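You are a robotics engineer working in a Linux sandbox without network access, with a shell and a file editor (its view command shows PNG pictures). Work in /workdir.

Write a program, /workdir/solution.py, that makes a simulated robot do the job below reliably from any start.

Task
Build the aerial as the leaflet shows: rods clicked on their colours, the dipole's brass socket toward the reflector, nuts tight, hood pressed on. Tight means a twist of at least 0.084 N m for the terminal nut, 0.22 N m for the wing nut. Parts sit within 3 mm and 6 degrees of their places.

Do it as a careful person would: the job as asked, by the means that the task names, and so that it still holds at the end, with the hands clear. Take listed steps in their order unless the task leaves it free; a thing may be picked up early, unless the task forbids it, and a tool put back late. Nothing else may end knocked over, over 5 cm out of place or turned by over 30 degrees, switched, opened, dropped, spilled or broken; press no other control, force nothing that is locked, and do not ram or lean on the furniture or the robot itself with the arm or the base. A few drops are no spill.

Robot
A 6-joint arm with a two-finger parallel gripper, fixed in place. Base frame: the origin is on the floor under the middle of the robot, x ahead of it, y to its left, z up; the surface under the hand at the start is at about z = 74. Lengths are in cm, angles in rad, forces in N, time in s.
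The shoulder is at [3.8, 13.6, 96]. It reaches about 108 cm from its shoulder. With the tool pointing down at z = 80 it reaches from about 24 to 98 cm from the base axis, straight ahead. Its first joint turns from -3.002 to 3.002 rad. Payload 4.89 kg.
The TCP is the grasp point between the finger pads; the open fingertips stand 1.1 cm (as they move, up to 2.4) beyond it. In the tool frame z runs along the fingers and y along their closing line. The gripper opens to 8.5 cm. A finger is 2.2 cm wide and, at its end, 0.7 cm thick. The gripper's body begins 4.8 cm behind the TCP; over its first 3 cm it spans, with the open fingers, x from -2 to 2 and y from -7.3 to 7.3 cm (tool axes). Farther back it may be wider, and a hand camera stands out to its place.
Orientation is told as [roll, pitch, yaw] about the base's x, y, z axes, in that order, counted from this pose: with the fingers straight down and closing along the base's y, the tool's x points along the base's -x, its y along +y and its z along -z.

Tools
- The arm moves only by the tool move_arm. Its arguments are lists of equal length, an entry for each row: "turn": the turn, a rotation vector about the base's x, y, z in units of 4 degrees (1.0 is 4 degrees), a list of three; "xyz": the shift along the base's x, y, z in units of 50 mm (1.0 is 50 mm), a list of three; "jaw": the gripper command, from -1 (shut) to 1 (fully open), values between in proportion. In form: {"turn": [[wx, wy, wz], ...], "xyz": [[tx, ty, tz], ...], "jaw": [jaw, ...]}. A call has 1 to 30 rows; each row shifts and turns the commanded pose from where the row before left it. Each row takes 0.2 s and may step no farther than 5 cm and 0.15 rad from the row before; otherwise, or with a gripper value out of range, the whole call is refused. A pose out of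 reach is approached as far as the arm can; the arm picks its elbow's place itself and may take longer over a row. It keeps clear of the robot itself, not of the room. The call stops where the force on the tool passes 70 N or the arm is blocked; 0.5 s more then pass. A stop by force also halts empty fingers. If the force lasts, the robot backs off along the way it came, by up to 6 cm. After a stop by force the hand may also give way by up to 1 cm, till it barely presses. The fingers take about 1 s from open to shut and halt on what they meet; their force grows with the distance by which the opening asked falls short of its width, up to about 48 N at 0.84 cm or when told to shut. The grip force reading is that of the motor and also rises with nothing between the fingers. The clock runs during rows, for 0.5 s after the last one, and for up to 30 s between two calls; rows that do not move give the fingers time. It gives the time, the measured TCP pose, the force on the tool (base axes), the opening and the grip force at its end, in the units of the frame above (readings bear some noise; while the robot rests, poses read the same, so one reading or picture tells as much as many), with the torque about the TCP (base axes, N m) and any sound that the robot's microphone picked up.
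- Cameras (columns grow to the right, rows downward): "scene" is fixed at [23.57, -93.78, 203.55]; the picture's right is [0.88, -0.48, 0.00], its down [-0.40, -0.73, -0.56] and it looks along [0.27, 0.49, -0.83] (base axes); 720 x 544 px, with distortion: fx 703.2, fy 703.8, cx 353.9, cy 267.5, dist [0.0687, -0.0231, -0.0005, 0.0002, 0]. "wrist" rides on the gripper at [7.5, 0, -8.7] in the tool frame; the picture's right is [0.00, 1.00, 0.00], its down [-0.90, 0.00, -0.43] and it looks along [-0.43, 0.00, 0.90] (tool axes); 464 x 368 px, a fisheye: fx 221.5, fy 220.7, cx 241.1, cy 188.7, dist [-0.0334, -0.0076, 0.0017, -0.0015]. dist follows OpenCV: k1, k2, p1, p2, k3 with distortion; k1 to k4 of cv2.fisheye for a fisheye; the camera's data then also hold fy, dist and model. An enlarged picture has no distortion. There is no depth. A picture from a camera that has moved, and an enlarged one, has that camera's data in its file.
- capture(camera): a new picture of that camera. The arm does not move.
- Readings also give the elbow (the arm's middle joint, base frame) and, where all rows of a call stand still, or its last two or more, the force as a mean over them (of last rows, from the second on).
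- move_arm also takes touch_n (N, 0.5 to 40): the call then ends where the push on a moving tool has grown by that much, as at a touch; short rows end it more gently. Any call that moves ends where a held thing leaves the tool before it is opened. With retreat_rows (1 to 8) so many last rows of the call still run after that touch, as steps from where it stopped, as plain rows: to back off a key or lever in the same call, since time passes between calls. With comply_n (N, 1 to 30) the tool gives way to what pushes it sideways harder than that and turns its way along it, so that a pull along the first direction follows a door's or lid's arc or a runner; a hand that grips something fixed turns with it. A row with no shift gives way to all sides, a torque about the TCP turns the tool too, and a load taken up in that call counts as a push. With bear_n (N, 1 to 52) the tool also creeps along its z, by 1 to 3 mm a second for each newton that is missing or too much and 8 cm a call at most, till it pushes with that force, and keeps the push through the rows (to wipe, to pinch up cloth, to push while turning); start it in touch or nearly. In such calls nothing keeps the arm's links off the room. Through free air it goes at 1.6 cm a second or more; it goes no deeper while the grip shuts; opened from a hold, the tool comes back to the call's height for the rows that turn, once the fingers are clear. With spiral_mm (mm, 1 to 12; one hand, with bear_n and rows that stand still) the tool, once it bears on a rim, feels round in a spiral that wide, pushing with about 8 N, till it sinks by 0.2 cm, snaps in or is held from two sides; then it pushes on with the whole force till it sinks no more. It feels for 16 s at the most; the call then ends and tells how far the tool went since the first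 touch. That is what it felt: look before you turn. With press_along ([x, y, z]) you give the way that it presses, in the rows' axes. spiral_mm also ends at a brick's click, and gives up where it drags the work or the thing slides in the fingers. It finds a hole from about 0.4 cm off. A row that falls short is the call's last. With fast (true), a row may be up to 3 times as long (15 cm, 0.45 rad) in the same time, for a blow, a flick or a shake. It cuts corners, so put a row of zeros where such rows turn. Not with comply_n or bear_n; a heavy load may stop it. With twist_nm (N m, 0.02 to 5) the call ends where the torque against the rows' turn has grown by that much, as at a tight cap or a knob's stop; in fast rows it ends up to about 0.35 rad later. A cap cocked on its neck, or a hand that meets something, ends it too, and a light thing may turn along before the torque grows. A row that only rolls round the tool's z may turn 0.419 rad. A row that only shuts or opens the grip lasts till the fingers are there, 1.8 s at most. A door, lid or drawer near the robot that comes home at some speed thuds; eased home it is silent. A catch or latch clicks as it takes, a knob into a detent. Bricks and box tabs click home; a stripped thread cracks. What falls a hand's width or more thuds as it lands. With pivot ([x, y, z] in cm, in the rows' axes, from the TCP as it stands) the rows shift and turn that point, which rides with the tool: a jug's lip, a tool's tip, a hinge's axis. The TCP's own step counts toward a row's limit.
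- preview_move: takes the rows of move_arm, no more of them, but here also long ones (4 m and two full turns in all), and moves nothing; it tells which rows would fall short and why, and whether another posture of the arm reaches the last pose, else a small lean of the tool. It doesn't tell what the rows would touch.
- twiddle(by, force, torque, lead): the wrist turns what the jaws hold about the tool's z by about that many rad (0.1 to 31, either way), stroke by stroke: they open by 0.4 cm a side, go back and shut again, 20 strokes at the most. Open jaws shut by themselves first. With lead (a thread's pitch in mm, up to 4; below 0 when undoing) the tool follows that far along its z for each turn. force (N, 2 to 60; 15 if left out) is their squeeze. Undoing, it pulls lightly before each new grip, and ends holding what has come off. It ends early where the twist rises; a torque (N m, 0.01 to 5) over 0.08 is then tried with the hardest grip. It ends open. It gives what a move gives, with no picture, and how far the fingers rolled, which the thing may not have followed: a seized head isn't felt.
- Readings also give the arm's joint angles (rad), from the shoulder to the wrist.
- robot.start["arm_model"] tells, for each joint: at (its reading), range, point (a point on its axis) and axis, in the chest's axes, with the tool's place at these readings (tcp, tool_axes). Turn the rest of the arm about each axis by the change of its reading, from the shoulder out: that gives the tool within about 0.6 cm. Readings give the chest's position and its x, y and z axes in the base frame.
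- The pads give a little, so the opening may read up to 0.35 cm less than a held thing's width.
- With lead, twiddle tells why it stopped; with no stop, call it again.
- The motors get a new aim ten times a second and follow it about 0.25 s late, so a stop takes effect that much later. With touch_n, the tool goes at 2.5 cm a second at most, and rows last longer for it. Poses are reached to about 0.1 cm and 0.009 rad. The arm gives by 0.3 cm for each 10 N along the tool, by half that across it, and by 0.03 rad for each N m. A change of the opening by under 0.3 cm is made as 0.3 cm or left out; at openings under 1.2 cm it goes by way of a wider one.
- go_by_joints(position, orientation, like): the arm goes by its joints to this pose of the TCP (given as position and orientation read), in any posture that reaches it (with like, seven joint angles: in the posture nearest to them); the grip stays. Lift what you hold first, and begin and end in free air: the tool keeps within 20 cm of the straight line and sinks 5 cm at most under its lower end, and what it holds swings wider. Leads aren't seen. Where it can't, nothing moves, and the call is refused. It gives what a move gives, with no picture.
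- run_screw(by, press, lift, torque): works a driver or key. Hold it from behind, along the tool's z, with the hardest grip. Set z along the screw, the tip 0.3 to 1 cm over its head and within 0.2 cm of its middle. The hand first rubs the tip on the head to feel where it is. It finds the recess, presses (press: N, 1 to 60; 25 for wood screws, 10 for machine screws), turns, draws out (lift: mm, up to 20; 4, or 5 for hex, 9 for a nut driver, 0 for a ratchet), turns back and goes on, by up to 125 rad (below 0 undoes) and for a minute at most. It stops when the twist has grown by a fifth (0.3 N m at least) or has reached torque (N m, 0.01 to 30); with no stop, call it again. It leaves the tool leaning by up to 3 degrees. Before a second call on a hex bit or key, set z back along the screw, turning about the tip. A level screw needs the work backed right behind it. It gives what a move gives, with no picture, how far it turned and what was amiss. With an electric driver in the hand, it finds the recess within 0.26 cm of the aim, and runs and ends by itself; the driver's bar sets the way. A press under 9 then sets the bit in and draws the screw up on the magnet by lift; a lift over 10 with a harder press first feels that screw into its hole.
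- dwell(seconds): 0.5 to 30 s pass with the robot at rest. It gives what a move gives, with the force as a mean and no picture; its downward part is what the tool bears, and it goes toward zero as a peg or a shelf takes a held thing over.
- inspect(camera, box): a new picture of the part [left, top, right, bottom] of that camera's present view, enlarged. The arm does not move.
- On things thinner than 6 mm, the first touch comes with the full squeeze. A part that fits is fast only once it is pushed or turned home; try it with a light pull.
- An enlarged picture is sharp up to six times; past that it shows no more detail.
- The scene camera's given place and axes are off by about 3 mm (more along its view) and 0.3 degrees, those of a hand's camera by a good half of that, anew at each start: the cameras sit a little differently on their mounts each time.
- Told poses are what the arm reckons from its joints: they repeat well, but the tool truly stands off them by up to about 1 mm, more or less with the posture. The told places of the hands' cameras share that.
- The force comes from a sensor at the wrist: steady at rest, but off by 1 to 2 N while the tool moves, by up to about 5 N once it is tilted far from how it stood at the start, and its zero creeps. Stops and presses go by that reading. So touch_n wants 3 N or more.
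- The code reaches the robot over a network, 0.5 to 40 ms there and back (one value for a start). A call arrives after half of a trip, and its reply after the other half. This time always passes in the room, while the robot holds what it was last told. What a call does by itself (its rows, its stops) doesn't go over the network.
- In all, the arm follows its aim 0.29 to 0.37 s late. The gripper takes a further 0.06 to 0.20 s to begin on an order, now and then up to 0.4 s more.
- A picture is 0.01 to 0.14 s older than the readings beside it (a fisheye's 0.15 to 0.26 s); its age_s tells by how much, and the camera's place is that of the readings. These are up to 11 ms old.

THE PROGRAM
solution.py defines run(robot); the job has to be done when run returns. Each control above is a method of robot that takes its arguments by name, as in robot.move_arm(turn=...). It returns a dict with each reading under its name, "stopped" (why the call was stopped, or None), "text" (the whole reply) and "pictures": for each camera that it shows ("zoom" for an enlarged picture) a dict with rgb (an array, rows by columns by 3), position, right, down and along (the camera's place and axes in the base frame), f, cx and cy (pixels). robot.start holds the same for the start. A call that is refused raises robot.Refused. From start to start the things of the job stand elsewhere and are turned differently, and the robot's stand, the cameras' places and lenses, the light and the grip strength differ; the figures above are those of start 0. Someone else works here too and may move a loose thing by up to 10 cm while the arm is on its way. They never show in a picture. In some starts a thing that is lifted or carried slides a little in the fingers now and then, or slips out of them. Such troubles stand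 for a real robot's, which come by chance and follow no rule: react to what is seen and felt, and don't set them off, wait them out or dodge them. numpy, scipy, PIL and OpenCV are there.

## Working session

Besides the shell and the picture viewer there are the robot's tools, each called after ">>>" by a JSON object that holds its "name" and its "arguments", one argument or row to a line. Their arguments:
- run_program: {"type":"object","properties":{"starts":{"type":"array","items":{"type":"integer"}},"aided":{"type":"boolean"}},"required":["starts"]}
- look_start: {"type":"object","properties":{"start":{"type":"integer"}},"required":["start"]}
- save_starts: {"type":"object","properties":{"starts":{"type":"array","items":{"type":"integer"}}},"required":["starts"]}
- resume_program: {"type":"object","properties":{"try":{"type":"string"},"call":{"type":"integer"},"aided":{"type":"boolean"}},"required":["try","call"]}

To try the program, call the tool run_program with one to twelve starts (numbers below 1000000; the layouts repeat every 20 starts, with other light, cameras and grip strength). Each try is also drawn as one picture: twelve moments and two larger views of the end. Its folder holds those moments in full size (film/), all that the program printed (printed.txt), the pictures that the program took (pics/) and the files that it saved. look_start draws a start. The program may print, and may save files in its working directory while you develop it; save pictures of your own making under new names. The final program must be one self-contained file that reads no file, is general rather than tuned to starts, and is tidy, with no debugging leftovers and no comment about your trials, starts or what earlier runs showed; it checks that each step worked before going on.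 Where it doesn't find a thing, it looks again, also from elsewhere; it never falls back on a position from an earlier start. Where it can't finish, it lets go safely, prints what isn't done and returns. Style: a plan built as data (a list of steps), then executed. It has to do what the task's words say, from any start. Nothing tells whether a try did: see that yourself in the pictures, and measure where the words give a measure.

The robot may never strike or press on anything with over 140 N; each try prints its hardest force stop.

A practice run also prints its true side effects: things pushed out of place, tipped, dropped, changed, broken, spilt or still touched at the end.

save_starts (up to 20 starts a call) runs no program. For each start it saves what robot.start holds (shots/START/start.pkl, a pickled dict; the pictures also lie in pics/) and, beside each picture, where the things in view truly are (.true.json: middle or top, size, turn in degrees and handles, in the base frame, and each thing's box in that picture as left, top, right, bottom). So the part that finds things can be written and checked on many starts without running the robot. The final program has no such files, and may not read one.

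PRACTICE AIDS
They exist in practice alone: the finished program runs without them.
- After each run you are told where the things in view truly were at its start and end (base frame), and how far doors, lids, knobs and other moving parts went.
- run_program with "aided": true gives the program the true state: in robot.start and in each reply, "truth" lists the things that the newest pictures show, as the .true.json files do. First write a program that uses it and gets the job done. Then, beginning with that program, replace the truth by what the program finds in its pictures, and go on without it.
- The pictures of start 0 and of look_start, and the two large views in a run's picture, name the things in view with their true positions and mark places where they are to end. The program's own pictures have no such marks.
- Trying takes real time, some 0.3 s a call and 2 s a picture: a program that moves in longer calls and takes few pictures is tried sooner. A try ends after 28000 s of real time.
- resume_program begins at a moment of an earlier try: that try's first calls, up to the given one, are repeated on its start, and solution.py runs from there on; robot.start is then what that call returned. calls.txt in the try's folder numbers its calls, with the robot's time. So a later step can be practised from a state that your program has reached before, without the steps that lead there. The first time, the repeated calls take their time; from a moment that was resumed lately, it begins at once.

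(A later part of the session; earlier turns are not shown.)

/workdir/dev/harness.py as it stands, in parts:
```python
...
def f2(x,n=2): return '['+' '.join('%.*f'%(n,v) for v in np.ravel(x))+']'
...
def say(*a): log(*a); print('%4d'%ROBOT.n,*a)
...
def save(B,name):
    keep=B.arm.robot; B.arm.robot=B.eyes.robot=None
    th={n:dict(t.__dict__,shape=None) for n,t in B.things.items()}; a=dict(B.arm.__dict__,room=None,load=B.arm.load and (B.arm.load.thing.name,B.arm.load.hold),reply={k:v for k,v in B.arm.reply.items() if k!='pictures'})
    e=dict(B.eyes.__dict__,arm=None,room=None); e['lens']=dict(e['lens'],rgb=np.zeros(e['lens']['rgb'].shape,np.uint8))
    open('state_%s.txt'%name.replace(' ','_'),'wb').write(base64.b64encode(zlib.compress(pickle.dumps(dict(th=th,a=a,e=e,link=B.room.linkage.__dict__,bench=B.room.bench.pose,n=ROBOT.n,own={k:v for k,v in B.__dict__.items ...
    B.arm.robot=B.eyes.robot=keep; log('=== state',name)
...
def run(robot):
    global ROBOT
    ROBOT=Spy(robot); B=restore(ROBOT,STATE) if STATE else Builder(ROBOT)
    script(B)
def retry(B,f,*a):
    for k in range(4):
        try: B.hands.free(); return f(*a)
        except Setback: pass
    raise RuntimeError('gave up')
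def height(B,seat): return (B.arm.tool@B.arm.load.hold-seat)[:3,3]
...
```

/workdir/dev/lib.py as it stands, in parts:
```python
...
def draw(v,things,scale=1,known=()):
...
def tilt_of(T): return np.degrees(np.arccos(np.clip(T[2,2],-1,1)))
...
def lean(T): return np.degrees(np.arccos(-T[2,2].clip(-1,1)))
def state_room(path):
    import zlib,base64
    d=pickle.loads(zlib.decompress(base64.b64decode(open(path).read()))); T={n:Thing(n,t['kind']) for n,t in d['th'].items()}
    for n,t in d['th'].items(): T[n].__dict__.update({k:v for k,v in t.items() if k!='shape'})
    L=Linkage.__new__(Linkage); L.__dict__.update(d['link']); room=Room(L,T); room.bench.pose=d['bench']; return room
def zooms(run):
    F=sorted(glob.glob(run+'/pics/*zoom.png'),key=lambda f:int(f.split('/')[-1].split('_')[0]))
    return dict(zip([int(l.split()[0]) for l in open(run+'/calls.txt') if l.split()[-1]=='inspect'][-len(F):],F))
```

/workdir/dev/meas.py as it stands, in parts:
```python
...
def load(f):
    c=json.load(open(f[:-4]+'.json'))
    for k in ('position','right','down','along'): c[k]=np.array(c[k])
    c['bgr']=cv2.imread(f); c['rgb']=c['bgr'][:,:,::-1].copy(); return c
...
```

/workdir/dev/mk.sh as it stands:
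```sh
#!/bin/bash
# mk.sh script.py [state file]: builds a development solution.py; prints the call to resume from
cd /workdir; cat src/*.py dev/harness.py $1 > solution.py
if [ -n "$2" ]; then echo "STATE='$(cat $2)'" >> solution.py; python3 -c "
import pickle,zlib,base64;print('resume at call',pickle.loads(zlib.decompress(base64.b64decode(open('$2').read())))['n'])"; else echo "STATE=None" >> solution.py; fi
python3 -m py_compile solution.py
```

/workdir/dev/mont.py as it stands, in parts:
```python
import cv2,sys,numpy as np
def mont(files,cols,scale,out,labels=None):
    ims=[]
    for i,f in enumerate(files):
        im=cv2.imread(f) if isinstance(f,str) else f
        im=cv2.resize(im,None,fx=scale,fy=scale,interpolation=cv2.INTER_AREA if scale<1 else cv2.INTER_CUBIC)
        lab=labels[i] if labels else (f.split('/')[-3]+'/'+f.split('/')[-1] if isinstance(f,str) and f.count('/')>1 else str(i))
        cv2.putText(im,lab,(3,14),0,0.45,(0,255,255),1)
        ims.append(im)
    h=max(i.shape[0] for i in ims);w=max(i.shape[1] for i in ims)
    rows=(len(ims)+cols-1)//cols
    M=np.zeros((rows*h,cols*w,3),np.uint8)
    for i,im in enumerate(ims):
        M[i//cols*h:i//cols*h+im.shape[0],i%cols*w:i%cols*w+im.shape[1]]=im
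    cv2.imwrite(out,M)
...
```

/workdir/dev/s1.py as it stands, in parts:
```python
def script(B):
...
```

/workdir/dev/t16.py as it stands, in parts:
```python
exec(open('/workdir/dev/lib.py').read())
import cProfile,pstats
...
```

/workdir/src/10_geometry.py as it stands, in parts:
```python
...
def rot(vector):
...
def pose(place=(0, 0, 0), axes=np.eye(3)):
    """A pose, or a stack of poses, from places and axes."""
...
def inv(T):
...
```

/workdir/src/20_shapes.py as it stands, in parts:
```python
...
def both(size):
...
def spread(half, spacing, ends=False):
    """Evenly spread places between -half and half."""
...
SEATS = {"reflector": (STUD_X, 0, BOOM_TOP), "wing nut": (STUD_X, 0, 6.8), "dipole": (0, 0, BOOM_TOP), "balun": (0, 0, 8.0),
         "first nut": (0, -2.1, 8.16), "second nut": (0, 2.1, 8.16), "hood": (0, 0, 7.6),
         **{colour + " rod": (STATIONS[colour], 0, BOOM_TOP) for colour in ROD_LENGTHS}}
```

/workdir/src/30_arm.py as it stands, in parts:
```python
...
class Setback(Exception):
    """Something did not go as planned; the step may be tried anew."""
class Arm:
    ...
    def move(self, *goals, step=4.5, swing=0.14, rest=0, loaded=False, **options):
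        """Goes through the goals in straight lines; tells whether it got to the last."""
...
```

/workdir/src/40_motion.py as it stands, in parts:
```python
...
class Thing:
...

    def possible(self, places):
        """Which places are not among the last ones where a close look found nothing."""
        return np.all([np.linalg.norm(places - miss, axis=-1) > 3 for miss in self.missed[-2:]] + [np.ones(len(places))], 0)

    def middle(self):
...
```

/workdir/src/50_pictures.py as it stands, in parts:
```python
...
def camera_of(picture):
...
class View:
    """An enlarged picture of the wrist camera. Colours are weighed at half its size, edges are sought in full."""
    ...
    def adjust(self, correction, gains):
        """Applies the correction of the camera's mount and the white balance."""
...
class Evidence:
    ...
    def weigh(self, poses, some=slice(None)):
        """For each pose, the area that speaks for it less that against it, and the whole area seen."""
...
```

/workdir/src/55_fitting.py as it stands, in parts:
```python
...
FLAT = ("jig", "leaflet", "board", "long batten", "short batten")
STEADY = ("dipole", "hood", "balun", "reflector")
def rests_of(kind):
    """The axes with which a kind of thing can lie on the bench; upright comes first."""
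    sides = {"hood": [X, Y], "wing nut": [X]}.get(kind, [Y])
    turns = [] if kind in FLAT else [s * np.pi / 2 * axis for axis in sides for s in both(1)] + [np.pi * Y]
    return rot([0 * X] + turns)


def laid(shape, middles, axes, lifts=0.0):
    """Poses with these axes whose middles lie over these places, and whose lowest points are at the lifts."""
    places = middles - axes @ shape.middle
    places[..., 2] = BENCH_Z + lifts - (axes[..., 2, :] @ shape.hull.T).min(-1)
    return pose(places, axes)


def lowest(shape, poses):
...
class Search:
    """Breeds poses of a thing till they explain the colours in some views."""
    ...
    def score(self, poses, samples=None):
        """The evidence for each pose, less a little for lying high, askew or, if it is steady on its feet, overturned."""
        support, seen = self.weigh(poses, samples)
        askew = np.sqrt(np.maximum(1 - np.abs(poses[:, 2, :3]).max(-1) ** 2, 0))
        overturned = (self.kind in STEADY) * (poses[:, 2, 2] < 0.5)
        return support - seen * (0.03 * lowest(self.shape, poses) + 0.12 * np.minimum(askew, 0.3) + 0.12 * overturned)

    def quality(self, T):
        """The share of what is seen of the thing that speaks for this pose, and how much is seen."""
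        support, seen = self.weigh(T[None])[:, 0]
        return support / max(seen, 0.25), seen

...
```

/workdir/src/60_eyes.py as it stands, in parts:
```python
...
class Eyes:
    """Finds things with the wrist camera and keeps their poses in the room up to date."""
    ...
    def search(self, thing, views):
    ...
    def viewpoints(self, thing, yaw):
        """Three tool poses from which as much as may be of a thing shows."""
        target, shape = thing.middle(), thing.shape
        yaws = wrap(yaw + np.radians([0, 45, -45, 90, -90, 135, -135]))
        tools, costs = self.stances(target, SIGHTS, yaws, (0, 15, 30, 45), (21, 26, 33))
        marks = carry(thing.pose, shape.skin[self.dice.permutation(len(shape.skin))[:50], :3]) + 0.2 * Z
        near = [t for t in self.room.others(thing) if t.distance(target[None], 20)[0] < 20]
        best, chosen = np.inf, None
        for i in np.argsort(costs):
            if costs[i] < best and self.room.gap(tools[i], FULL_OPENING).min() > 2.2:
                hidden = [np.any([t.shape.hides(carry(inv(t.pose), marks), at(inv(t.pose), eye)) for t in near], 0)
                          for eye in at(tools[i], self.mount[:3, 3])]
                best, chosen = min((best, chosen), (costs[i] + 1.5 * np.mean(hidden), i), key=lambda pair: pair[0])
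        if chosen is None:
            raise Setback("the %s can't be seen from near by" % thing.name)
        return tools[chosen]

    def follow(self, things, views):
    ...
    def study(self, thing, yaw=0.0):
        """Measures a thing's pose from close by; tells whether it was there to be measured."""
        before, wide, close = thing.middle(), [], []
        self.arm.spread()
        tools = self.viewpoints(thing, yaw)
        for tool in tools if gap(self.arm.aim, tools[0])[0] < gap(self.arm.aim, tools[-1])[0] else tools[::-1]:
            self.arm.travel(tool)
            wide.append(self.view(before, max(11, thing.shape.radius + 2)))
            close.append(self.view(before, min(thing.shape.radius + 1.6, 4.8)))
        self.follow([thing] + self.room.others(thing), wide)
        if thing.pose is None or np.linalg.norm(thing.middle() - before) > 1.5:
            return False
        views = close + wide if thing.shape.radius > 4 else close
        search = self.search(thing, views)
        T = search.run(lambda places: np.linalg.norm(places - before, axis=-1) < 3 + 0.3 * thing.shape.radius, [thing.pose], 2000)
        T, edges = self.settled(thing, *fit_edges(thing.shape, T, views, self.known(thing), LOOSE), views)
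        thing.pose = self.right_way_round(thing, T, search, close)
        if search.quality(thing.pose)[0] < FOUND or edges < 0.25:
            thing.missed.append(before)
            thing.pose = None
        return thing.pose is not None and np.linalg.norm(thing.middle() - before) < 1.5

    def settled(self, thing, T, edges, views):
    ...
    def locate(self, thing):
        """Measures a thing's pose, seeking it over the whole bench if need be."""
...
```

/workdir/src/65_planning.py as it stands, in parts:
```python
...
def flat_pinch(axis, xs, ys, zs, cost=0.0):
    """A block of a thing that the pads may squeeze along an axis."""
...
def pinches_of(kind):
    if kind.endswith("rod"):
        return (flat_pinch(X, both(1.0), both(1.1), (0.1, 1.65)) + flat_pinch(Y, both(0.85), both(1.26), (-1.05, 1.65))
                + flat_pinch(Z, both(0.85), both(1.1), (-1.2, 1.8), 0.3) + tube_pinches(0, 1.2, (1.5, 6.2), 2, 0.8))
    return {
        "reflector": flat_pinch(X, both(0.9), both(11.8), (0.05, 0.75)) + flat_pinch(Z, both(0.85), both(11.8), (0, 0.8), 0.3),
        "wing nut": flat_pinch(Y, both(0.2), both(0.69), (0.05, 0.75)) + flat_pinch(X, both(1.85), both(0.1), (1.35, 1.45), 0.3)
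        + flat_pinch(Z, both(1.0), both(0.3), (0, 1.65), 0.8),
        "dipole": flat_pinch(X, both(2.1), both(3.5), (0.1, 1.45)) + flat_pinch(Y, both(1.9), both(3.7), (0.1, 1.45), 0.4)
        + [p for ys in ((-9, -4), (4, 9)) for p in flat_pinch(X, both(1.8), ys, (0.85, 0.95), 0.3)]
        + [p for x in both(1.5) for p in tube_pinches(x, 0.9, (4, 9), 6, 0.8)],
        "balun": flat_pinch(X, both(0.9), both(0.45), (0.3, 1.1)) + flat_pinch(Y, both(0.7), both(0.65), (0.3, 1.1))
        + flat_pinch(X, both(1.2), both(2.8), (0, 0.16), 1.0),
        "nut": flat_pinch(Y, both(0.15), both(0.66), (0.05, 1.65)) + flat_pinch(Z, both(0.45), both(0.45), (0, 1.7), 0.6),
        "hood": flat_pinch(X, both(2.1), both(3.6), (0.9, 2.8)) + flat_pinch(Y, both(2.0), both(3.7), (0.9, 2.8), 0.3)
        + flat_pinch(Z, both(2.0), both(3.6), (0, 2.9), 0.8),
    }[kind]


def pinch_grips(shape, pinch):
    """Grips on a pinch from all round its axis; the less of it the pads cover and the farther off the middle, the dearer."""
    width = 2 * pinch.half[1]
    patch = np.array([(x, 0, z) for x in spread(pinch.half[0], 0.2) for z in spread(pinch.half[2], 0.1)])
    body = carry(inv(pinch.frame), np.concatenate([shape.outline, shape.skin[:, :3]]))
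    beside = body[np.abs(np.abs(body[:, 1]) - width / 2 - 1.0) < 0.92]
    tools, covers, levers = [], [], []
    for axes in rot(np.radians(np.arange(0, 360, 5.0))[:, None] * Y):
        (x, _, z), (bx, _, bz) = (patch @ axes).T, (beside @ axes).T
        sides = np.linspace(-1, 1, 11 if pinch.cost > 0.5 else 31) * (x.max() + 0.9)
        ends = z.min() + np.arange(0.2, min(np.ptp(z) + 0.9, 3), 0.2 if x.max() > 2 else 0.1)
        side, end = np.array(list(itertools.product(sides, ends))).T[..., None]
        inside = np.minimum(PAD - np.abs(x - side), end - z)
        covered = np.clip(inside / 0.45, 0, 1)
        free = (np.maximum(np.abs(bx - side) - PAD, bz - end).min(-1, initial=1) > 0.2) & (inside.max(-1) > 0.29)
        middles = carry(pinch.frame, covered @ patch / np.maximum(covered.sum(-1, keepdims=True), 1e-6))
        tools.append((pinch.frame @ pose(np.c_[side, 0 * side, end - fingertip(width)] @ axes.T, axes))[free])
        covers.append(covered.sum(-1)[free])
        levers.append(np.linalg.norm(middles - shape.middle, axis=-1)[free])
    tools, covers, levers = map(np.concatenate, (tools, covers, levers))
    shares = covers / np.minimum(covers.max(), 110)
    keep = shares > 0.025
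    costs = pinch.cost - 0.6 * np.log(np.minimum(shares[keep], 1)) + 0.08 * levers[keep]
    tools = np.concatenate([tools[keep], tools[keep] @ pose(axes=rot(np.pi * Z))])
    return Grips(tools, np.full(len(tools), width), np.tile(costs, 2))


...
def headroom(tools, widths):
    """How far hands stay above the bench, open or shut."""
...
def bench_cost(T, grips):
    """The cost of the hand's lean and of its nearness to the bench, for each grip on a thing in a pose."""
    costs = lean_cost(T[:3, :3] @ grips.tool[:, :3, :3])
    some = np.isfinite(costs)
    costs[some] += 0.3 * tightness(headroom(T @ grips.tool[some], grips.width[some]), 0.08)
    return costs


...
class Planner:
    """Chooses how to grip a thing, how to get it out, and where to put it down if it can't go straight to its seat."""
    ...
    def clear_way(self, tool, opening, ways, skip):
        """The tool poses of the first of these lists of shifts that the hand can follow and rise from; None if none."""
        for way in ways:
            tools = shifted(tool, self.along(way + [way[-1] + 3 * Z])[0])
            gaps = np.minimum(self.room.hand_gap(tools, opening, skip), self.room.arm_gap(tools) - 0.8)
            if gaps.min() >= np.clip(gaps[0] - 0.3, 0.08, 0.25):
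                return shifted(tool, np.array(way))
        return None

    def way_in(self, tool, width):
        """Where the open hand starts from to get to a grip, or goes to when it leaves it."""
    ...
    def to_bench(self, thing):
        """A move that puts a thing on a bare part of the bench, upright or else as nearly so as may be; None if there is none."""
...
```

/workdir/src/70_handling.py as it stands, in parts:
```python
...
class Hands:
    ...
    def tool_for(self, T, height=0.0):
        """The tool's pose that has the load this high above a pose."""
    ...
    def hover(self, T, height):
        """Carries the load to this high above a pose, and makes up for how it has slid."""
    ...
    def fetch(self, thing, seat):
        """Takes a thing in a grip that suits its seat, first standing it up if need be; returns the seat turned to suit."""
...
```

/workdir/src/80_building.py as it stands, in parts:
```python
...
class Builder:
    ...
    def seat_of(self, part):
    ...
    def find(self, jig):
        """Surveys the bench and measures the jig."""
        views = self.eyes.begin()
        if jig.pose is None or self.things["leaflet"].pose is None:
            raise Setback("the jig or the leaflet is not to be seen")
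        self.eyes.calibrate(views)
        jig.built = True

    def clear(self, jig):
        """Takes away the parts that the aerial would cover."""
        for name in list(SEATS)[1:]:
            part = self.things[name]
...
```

View /workdir/runs/027_start42/film.png

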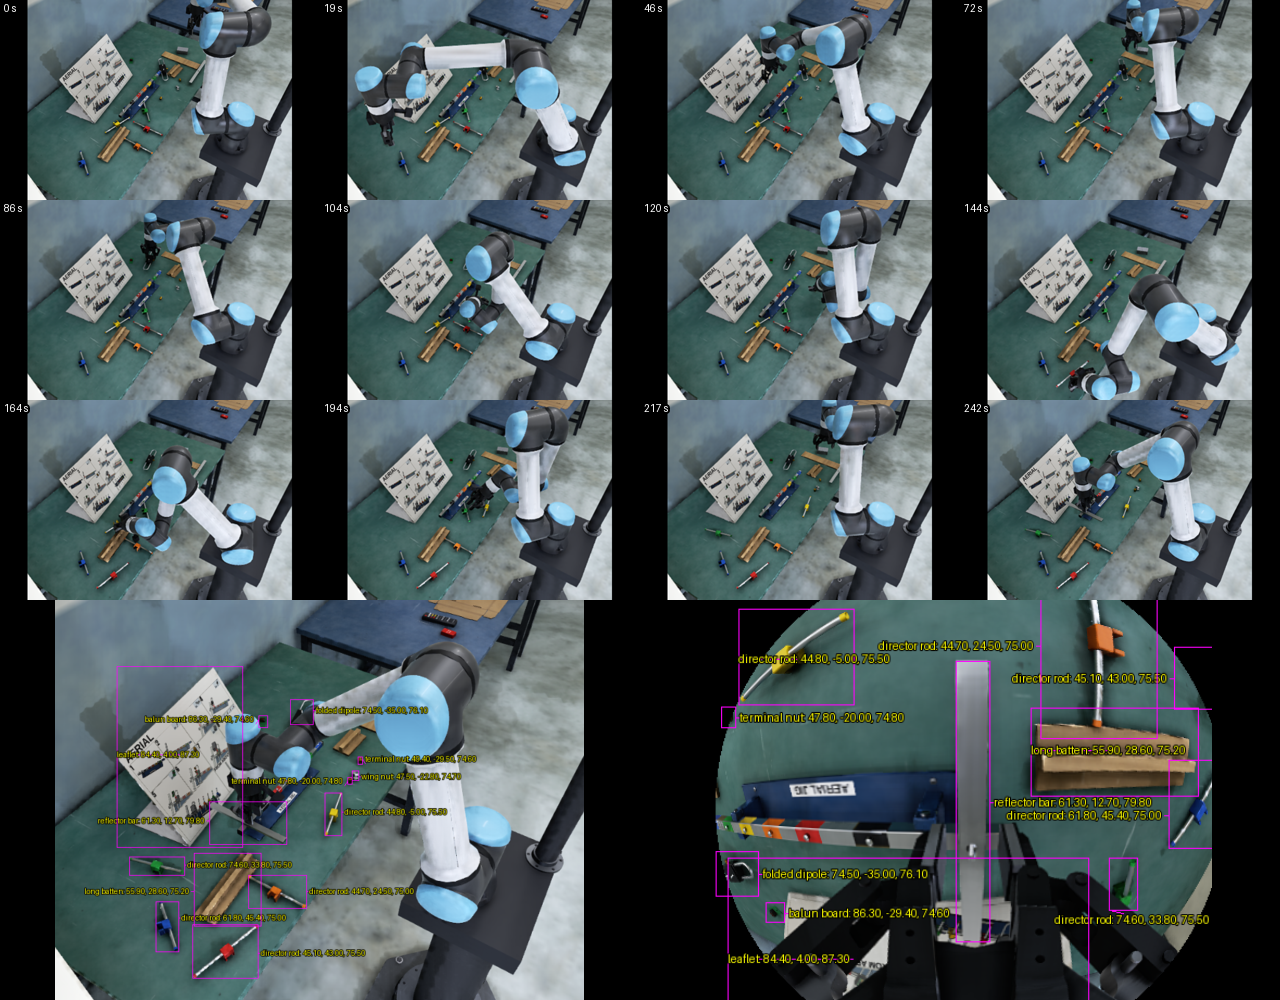

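```bash
cd /workdir && head -8 runs/027_start42/calls.txt; ls runs/027_start42/pics | head -5; cat runs/027_start42/pics/$(ls runs/027_start42/pics | grep zoom.json | head -1); python3 dev/z.py - 4 0.8 1-21
```

```text
1 1.5 s move_arm
2 3.5 s move_arm
3 3.5 s inspect
4 5.8 s move_arm
5 5.8 s inspect
6 8.1 s move_arm
7 8.1 s inspect
8 10.2 s move_arm
000_scene.json
000_scene.png
000_wrist.json
000_wrist.png
003_zoom.json
{"position": [50.0, -25.13, 115.6], "right": [0.4919, 0.8706, -0.0025], "down": [0.7871, -0.4436, 0.4285], "along": [0.3719, -0.2128, -0.9035], "f": 233.1, "cx": 230.8, "cy": 376.0, "age_s": 0.238}
```

View /workdir/tmp/m1.png

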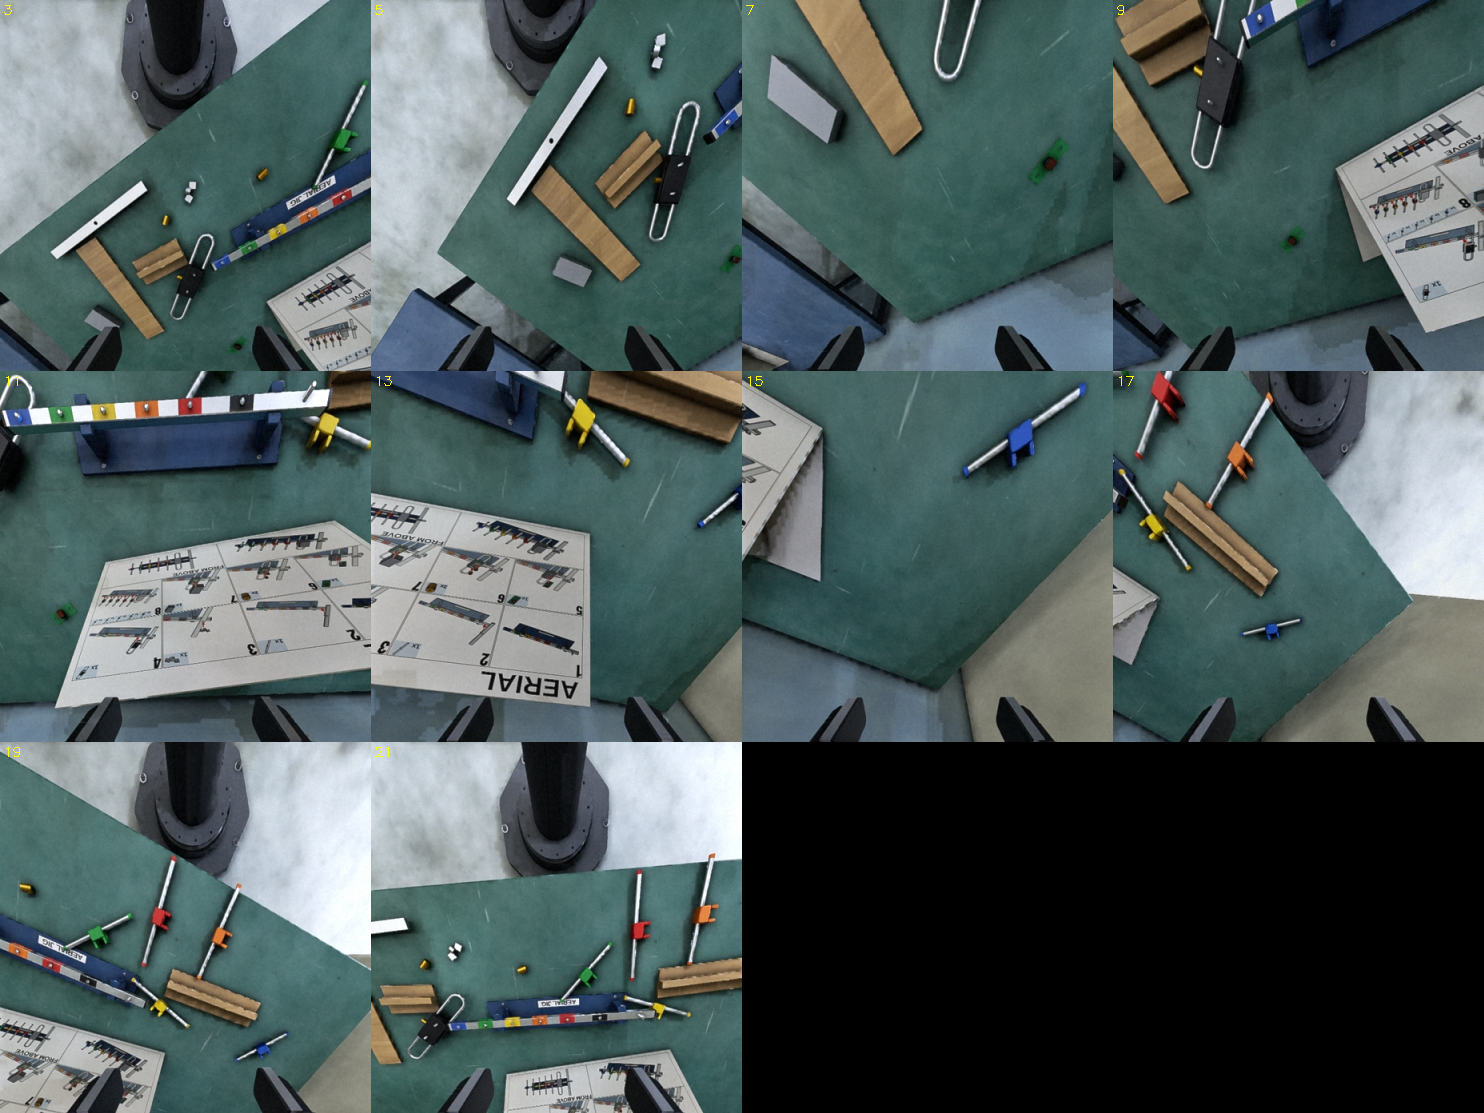

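```bash
cd /workdir && cat >> dev/lib.py <<'EOF'
def state_of(path):
    import zlib,base64
    return pickle.loads(zlib.decompress(base64.b64decode(open(path).read())))
def replay(run,state):
    """offline Eyes of a saved state, and a function that gives the views of a range of calls"""
    d=state_of(run+'/state_%s.txt'%state if '/' not in state else state); room=state_room(run+'/state_%s.txt'%state if '/' not in state else state)
    E=Eyes.__new__(Eyes); E.__dict__.update(d['e'],room=room); D=zooms(run)
    def views(a,b=None,opening=8.53):
        out=[]
        for n in D:
            if a<=n<=(b or a):
                p=meas.load(D[n]); v=View(p,camera_of(p)@inv(E.mount),opening); v.adjust(E.correction,E.gains); v.n=n; out.append(v)
        return out
    return E,room.things,views
def show(ims,cols=3,out='/workdir/tmp/m1.png'):
    while len(ims)%cols: ims=ims+[0*ims[0]]
    cv2.imwrite(out,np.vstack([np.hstack(ims[i:i+cols]) for i in range(0,len(ims),cols)]))
EOF
cat > tmp/a.py <<'EOF'
exec(open('/workdir/dev/lib.py').read())
E,T,views=replay('runs/027_start42','found'); V=views(1,21); w=T['wing nut']
S=E.search(w,V); print('false',S.quality(w.pose),S.score(w.pose[None]))
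for k in range(3):
    P=S.run(lambda p:np.linalg.norm(p-[47.5,-22.8,74.7],axis=-1)<5); print('true',S.quality(P),S.score(P[None]),tilt_of(P))
for k in range(3):
    P=S.run(E.room.open_bench); print('any',P[:3,3].round(),S.quality(P),S.score(P[None]))
show([draw(v,[T['leaflet'],w]) for v in V[3:6]])
EOF
timeout 200 python3 tmp/a.py
```

```text
false (np.float64(0.7320949098334933), np.float64(2.536081174397796)) [1.80114624]
true (np.float64(0.9158360115390364), np.float64(2.3150706931140776)) [2.10625519] 90.0
true (np.float64(0.9160758955349831), np.float64(2.3152540983757777)) [2.10038031] 90.00000000000001
true (np.float64(0.9251112996892592), np.float64(2.3142244201363846)) [2.12173458] 93.87366782061277
any [103.  -7.  75.] (np.float64(0.7666185601946754), np.float64(2.704927747704698)) [1.97627042]
any [102.  -8.  76.] (np.float64(0.7825459108500793), np.float64(2.724789902898059)) [1.97623052]
any [104.  -8.  75.] (np.float64(0.7839090773957801), np.float64(2.718538196547298)) [2.03321939]
```

View /workdir/tmp/m1.png

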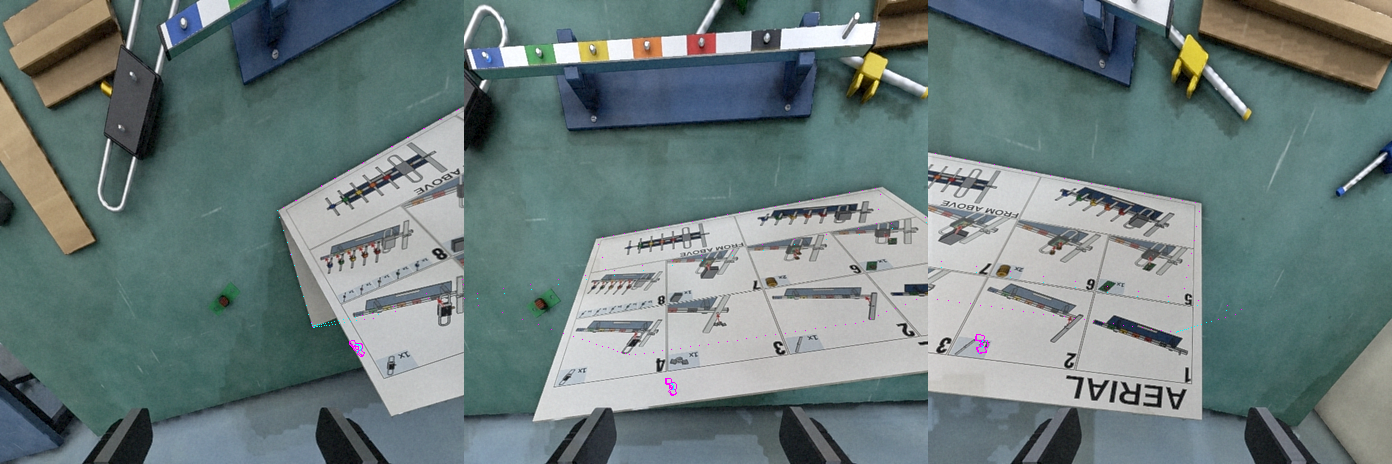

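```bash
cd /workdir && cat > tmp/a.py <<'EOF'
exec(open('/workdir/dev/lib.py').read())
E,T,views=replay('runs/027_start42','found'); V=views(1,21); L=T['leaflet']
print(np.degrees(np.arctan2(L.pose[1,0],L.pose[0,0])))
P=np.array([L.pose,L.pose@pose(axes=rot(np.pi*Z))]); S=Search(L,V,[E.room.bench,T['jig']],E.dice); print(S.weigh(P),S.score(P))
for n in range(20):
    for f in glob.glob(f'shots/{n}/pics/*scene*.true.json'):
        d=json.load(open(f)); d=d if isinstance(d,list) else d.get('things',d)
        print(n,[(t['name'][:6],t.get('centre'),t.get('turn',t.get('yaw'))) for t in d if t['name'] in('leaflet',) or 'jig' in t['name'] or 'boom' in t['name']])
EOF
timeout 200 python3 tmp/a.py
```

```text
96.31708706606265
[[1.53285973 1.47538014]
 [1.8462342  1.74315027]] [1.53132721 1.47703918]
0 []
1 []
2 [('leafle', [84.4, 4.0, 87.3], -84.0)]
3 []
4 [('leafle', [85.9, 2.2, 87.3], -83.0)]
5 []
6 []
7 []
8 []
9 []
10 []
14 [('leafle', [79.5, 57.8, 87.3], -37.0)]
15 [('leafle', [80.2, -2.3, 87.3], -106.0)]
17 []
19 []
```

```bash
cd /workdir && python3 - <<'EOF'
p='src/55_fitting.py'; s=open(p).read()
old=s[s.index('        """The evidence for each pose, less a little'):s.index("    def quality")]
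new='''        """The evidence for each pose, less what is unlikely in it: lying high or askew, or turned as this thing seldom is."""
        support, seen = self.weigh(poses, samples)
        askew = np.sqrt(np.maximum(1 - np.abs(poses[:, 2, :3]).max(-1) ** 2, 0))
        overturned = (self.kind in STEADY) * (poses[:, 2, 2] < 0.5)
        averted = (self.kind == "leaflet") * (np.sum(poses[:, :2, 1] * poses[:, :2, 3], -1) < 0)
        return support - seen * (0.03 * lowest(self.shape, poses) + 0.12 * np.minimum(askew, 0.3) + 0.12 * overturned + averted)

'''
s=s.replace(old,new); open(p,'w').write(s)
p='src/60_eyes.py'; s=open(p).read()
s=s.replace('''        """Three tool poses from which as much as may be of a thing shows."""''','''        """Three tool poses from which as much as may be of a thing shows; None if the hand can't get near."""''')
s=s.replace('''        if chosen is None:
            raise Setback("the %s can't be seen from near by" % thing.name)
        return tools[chosen]
''','''        return None if chosen is None else tools[chosen]
''')
s=s.replace('''        tools = self.viewpoints(thing, yaw)
        for tool in''','''        tools = self.viewpoints(thing, yaw)
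        if tools is None:
            return thing.lose()
        for tool in''')
s=s.replace('''            thing.missed.append(before)
            thing.pose = None
        return thing.pose is not None and np.linalg.norm(thing.middle() - before) < 1.5
''','''            return thing.lose()
        return np.linalg.norm(thing.middle() - before) < 1.5
''')
open(p,'w').write(s)
p='src/40_motion.py'; s=open(p).read()
s=s.replace('''    def possible(self, places):''','''    def lose(self):
        """Notes that the thing is not to be found where it was thought to be."""
        self.missed.append(self.middle())
        self.pose = None

    def possible(self, places):''')
open(p,'w').write(s)
p='src/80_building.py'; s=open(p).read()
s=s.replace('''        jig.built = True
''','''        jig.built = True
        for name in SEATS:
            if self.things[name].pose is None or self.things[name].shape.radius < 2.5:
                self.eyes.locate(self.things[name])
''')
open(p,'w').write(s)
EOF
dev/mk.sh dev/s1.py
```

```text
(no output)
```

>>> {"name": "run_program", "arguments": {
  "starts": [42],
  "aided": true
}}

```text
start 42: the program crashed; ended at 299 s after 256 calls; force stops 0; side effects: none; picture: runs/028_start42/film.png
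truly, at the start (base frame, cm): reflector bar middle [43.0, -41.6, 75.0], turned -178.0 degrees; balun board middle [86.3, -29.4, 74.6], turned -152.0 degrees; wing nut middle [47.5, -22.8, 74.7], turned 133.0 degrees; folded dipole middle [62.4, -31.6, 76.1], turned 40.0 degrees; terminal nut middle [49.4, -29.5, 74.6], turned -51.0 degrees; terminal nut middle [51.7, -10.0, 74.6], turned 105.0 degrees; weather hood middle [61.4, -55.3, 75.4], turned 109.0 degrees; director rod middle [46.5, 13.1, 75.0], turned -90.0 degrees; director rod middle [44.7, 24.5, 75.0], turned -93.0 degrees; director rod middle [62.1, 18.4, 75.0], turned 147.0 degrees; director rod middle [54.1, 3.3, 75.0], turned -151.0 degrees; director rod middle [61.8, 45.4, 75.0], turned -125.0 degrees; short batten middle [56.2, -35.1, 75.2], turned -93.0 degrees; narrow board middle [58.3, -46.8, 74.4], turned -90.0 degrees
truly, at the end (base frame, cm): reflector bar middle [61.3, 12.8, 79.8], turned -90.0 degrees; balun board middle [86.3, -29.4, 74.6], turned -152.0 degrees; wing nut middle [52.1, -25.1, 74.6], turned 128.0 degrees; folded dipole middle [74.5, -35.1, 76.1], turned 15.0 degrees; terminal nut middle [49.4, -29.5, 74.6], turned -51.0 degrees; terminal nut middle [47.9, -14.0, 74.8], turned 135.0 degrees; weather hood middle [61.4, -55.3, 75.4], turned 109.0 degrees; director rod middle [45.2, 43.0, 75.5], turned 165.0 degrees; director rod middle [44.7, 24.5, 75.0], turned -93.0 degrees; director rod middle [68.5, 28.1, 75.5], turned 165.0 degrees; director rod middle [44.9, 1.0, 75.5], turned 15.0 degrees; director rod middle [61.8, 45.4, 75.0], turned -125.0 degrees; short batten middle [56.2, -35.1, 75.2], turned -93.0 degrees; narrow board middle [58.3, -46.8, 74.4], turned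 -90.0 degrees; leaflet middle [84.4, 4.0, 87.3], turned -84.0 degrees
 205 [0.04 -0.06 0.04]
 220 SETBACK the wing nut has moved op [None, 4.71, 4.71, None]
 238 SETBACK there is no way to grip the wing nut op [None, 8.51, None, None]
 247 SETBACK there is no way to grip the wing nut op [None, 8.51, None, None]
 256 SETBACK there is no way to grip the wing nut op [None, 8.51, None, None]
Traceback (most recent call last):
  File "solution.py", line 1815, in run
    script(B)
    ~~~~~~^^^
  File "solution.py", line 1835, in script
    retry(B,go); save(B,'wing')
    ~~~~~^^^^^^
  File "solution.py", line 1820, in retry
    raise RuntimeError('gave up')
RuntimeError: gave up
```

```bash
cd /workdir && tail -22 runs/028_start42/log.txt; python3 dev/z.py - 5 0.6 208-238
```

```text
 179   gripped 2.56
 181   in_hand green rod near [-0.01 -0.11 0.00][-0.0 0.0 0.0] 0.44 far [0.04 -0.11 -0.12][0.0 2.6 0.0] 0.48 ERR [0.06 -0.04 0.09] tilt 0/1
 183     move_arm {'touch_n': 3} 8 p [47.27 1.72 76.68] F [4.9 0.6 0.7] M [-0.08 0.52 -0.01] op 2.56 stopped in row 8: touch 
 186 === state clear
 195 study reflector True [43.0 -41.6 75.0] tilt 0 lift 0.02 ERR [0.04 -0.01 0.02] tilt 0/0
 195 pick reflector w1.80 lean 0/0 hold [-2.52 0.00 2.33] out [0.0 0.0 3.0] to [61.2 12.8 80.0] tilt 0
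 201   gripped 1.81
 203   in_hand reflector near [0.03 -0.11 0.00][-0.0 -0.0 -0.0] 0.61 far [0.00 -0.11 0.06][-0.0 0.5 -0.0] 0.65 ERR [0.05 -0.00 0.02] tilt 0/0
 204 === state refl
 205     move_arm {'touch_n': 4} 12 p [58.79 12.83 82.22] F [-0.4 0.1 1.2] M [-0.02 -0.05 0.03] op 1.81  
 205 [0.04 -0.06 0.04]
 208 === state refl done
 217 study wing nut True [47.5 -22.8 74.7] tilt 90 lift 0.01 ERR [0.02 -0.00 -0.02] tilt 90/90
 217 pick wing nut w3.70 lean 0/0 hold [1.23 0.00 1.88] out [0.0 0.0 3.0] to [45.5 -22.4 74.7] tilt 89
 220 SETBACK the wing nut has moved op [None, 4.71, 4.71, None]
 229 study wing nut False [52.0 -25.1 74.7] tilt 126 lift 0.00 ERR [-0.06 0.02 0.08] tilt 126/120
 238 study wing nut True [52.1 -25.1 74.6] tilt 120 lift 0.03 ERR [-0.00 -0.00 0.01] tilt 120/120
 238 SETBACK there is no way to grip the wing nut op [None, 8.51, None, None]
 247 study wing nut True [52.1 -25.1 74.6] tilt 120 lift 0.06 ERR [-0.00 0.01 0.04] tilt 120/120
 247 SETBACK there is no way to grip the wing nut op [None, 8.51, None, None]
 256 study wing nut True [52.1 -25.1 74.6] tilt 120 lift 0.01 ERR [0.02 -0.00 -0.01] tilt 120/120
 256 SETBACK there is no way to grip the wing nut op [None, 8.51, None, None]
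```

View /workdir/tmp/m1.png

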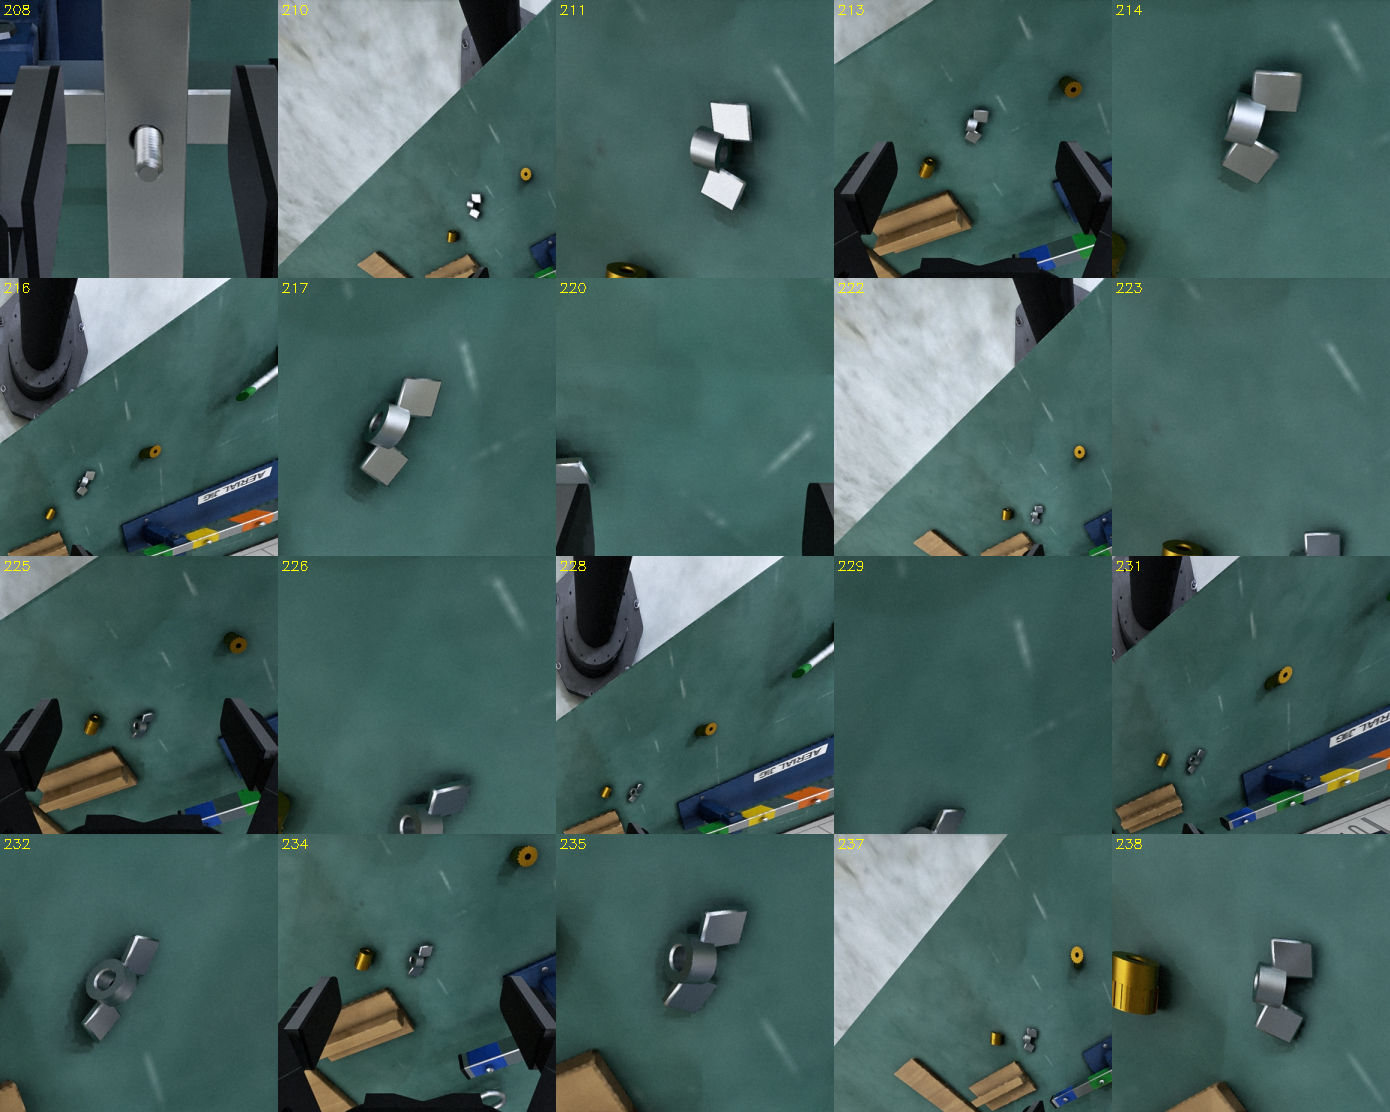

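```bash
cd /workdir && python3 - <<'EOF'
p='src/65_planning.py'; s=open(p).read()
s=s.replace("flat_pinch(X, both(1.85), both(0.1), (1.35, 1.45), 0.3)","flat_pinch(X, both(1.85), both(0.18), (1.35, 1.45), 0.3)")
s=s.replace("for x in spread(pinch.half[0], 0.2) for z","for x in spread(pinch.half[0], 0.2 if pinch.half[0] > 0.3 else 0.1) for z")
s=s.replace("grips.width[some]), 0.08)","grips.width[some]), 0.03)")
s=s.replace("if gaps.min() >= np.clip(gaps[0] - 0.3, 0.08, 0.25):","if gaps.min() >= np.clip(gaps[0] - 0.3, 0.02, 0.25):")
open(p,'w').write(s)
EOF
cat > tmp/a.py <<'EOF'
exec(open('/workdir/dev/lib.py').read())
room=state_room('runs/028_start42/state_refl_done.txt'); P=Planner(room); w=room.things['wing nut']
for tl in (90,117,120,123,180):
  for yaw in (0,128,200,300):
    w.pose=laid(w.shape,np.array([52.1,-25.1,0]),rot(np.radians(yaw)*Z)@rot(np.radians(tl)*X)); s=''
    for k in range(3):
        m=P.to_bench(w)
        if m is None: s+=' NONE'; break
        G=np.array([m.way_in[1],m.target@inv(m.hold)]); s+=' [>%d w%.1f l%d/%d h%s]'%(round(tilt_of(m.target)),m.width,lean(G[0]),lean(G[1]),headroom(G,np.full(2,m.width)).round(2)); w.pose=m.target
        if tilt_of(w.pose)<5: break
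    print(tl,yaw,s)
EOF
timeout 300 python3 tmp/a.py
```

```text
90 0  [>0 w3.7 l49/40 h[0.15 0.14]]
90 128  [>0 w3.7 l24/65 h[0.09 0.21]]
90 200  [>0 w3.7 l49/40 h[0.15 0.14]]
90 300  [>0 w3.7 l54/34 h[0.13 0.12]]
117 0  [>90 w3.7 l2/30 h[0.12 0.38]] [>0 w3.7 l54/34 h[0.13 0.12]]
117 128  [>90 w3.7 l2/30 h[0.12 0.38]] [>0 w3.7 l54/34 h[0.13 0.12]]
117 200  [>90 w3.7 l2/30 h[0.12 0.38]] [>0 w3.7 l49/40 h[0.15 0.14]]
117 300  [>90 w3.7 l2/30 h[0.12 0.38]] [>0 w3.7 l49/40 h[0.15 0.14]]
120 0  [>90 w3.7 l0/30 h[0.11 0.34]] [>0 w3.7 l54/34 h[0.13 0.12]]
120 128  [>90 w3.7 l0/30 h[0.11 0.38]] [>0 w3.7 l54/34 h[0.13 0.12]]
120 200  [>90 w3.7 l0/30 h[0.11 0.38]] [>0 w3.7 l49/40 h[0.15 0.14]]
120 300  [>90 w3.7 l0/30 h[0.11 0.38]] [>0 w3.7 l49/40 h[0.15 0.14]]
123 0  [>90 w3.7 l1/35 h[0.1  0.37]] [>0 w3.7 l54/34 h[0.13 0.12]]
123 128  [>90 w3.7 l1/35 h[0.1  0.37]] [>0 w3.7 l54/34 h[0.13 0.12]]
123 200  [>90 w3.7 l1/35 h[0.1  0.37]] [>0 w3.7 l49/40 h[0.15 0.14]]
123 300  [>90 w3.7 l1/35 h[0.1  0.37]] [>0 w3.7 l49/40 h[0.15 0.14]]
180 0  [>180 w1.4 l0/0 h[0.57 0.57]] [>180 w1.4 l0/0 h[0.57 0.57]] [>180 w1.4 l0/0 h[0.57 0.57]]
180 128  [>180 w1.4 l0/0 h[0.57 0.57]] [>180 w1.4 l0/0 h[0.57 0.57]] [>180 w1.4 l0/0 h[0.57 0.57]]
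180 200  [>180 w1.4 l0/0 h[0.57 0.57]] [>180 w1.4 l0/0 h[0.57 0.57]] [>180 w1.4 l0/0 h[0.57 0.57]]
180 300  [>180 w1.4 l0/0 h[0.57 0.57]] [>180 w1.4 l0/0 h[0.57 0.57]] [>180 w1.4 l0/0 h[0.57 0.57]]
```

```bash
cd /workdir && python3 - <<'EOF'
p='src/55_fitting.py'; s=open(p).read()
old=s[s.index('    sides = {"hood"'):s.index("def laid")]
new='''    sides = np.pi * np.array({"hood": [X / 2, Y / 2], "wing nut": [X / 2, X / 1.5]}.get(kind, [Y / 2]))
    return rot([0 * X] if kind in FLAT else [0 * X, *sides, *-sides, np.pi * Y])


'''
s=s.replace(old,new); open(p,'w').write(s)
EOF
sed -i 's/(90,117,120,123,180)/(180,)/' tmp/a.py; timeout 300 python3 tmp/a.py
cat > dev/s2.py <<'EOF'
def script(B):
    T=B.things; a=B.arm; H=B.hands
    def go():
        B.seat=seat=H.fetch(T['wing nut'],B.seat_of(T['wing nut'])); H.hover(seat,1.4)
    retry(B,go); save(B,'wing'); seat=B.seat
    a.move(H.tool_for(seat,.3),step=.15,touch_n=3); say(f2(height(B,seat)))
    for k in range(3):
        a.move(a.aim@pose(axes=rot(.5*Z)),swing=.25,bear_n=4); say(f2(height(B,seat)),a.reply['joint angles'])
EOF
dev/mk.sh dev/s2.py runs/028_start42/state_refl_done.txt
```

```text
180 0  [>180 w1.4 l0/0 h[0.57 0.57]] [>180 w1.4 l0/0 h[0.57 0.57]] [>180 w1.4 l0/0 h[0.57 0.57]]
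180 128  [>180 w1.4 l0/0 h[0.57 0.57]] [>180 w1.4 l0/0 h[0.57 0.57]] [>180 w1.4 l0/0 h[0.57 0.57]]
180 200  [>180 w1.4 l0/0 h[0.57 0.57]] [>180 w1.4 l0/0 h[0.57 0.57]] [>180 w1.4 l0/0 h[0.57 0.57]]
180 300  [>180 w1.4 l0/0 h[0.57 0.57]] [>180 w1.4 l0/0 h[0.57 0.57]] [>180 w1.4 l0/0 h[0.57 0.57]]
resume at call 208
```

>>> {"name": "resume_program", "arguments": {
  "try": "028_start42",
  "call": 208,
  "aided": true
}}

```text
start 42: the program crashed; ended at 709 s after 416 calls; force stops 0; side effects: none; picture: runs/029_start42/film.png
truly, at the start (base frame, cm): reflector bar middle [43.0, -41.6, 75.0], turned -178.0 degrees; balun board middle [86.3, -29.4, 74.6], turned -152.0 degrees; wing nut middle [47.5, -22.8, 74.7], turned 133.0 degrees; folded dipole middle [62.4, -31.6, 76.1], turned 40.0 degrees; terminal nut middle [49.4, -29.5, 74.6], turned -51.0 degrees; terminal nut middle [51.7, -10.0, 74.6], turned 105.0 degrees; weather hood middle [61.4, -55.3, 75.4], turned 109.0 degrees; director rod middle [46.5, 13.1, 75.0], turned -90.0 degrees; director rod middle [44.7, 24.5, 75.0], turned -93.0 degrees; director rod middle [62.1, 18.4, 75.0], turned 147.0 degrees; director rod middle [54.1, 3.3, 75.0], turned -151.0 degrees; director rod middle [61.8, 45.4, 75.0], turned -125.0 degrees; short batten middle [56.2, -35.1, 75.2], turned -93.0 degrees; narrow board middle [58.3, -46.8, 74.4], turned -90.0 degrees
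truly, at the end (base frame, cm): reflector bar middle [61.3, 12.8, 79.8], turned -90.0 degrees; balun board middle [86.3, -29.4, 74.6], turned -152.0 degrees; wing nut middle [44.6, -34.9, 74.7], turned -15.0 degrees; folded dipole middle [74.5, -35.1, 76.1], turned 15.0 degrees; terminal nut middle [49.4, -29.5, 74.6], turned -51.0 degrees; terminal nut middle [47.9, -14.0, 74.8], turned 135.0 degrees; weather hood middle [61.4, -55.3, 75.4], turned 109.0 degrees; director rod middle [45.2, 43.0, 75.5], turned 165.0 degrees; director rod middle [44.7, 24.5, 75.0], turned -93.0 degrees; director rod middle [68.5, 28.1, 75.5], turned 165.0 degrees; director rod middle [44.9, 1.0, 75.5], turned 15.0 degrees; director rod middle [61.8, 45.4, 75.0], turned -125.0 degrees; short batten middle [56.2, -35.1, 75.2], turned -93.0 degrees; narrow board middle [58.3, -46.8, 74.4], turned -90.0 degrees
 220 SETBACK the wing nut has moved op [None, 4.71, 4.71, None]
 361 SETBACK the wing nut won't stand up op [1.73, 1.73, 2.83, 2.83]
 493 SETBACK the wing nut won't stand up op [1.73, 1.73, 2.83, 2.83]
 624 SETBACK the wing nut won't stand up op [1.73, 1.73, 2.83, 2.83]
Traceback (most recent call last):
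  File "solution.py", line 1814, in run
    script(B)
    ~~~~~~^^^
  File "solution.py", line 1826, in script
    retry(B,go); save(B,'wing'); seat=B.seat
    ~~~~~^^^^^^
  File "solution.py", line 1819, in retry
    raise RuntimeError('gave up')
RuntimeError: gave up
```

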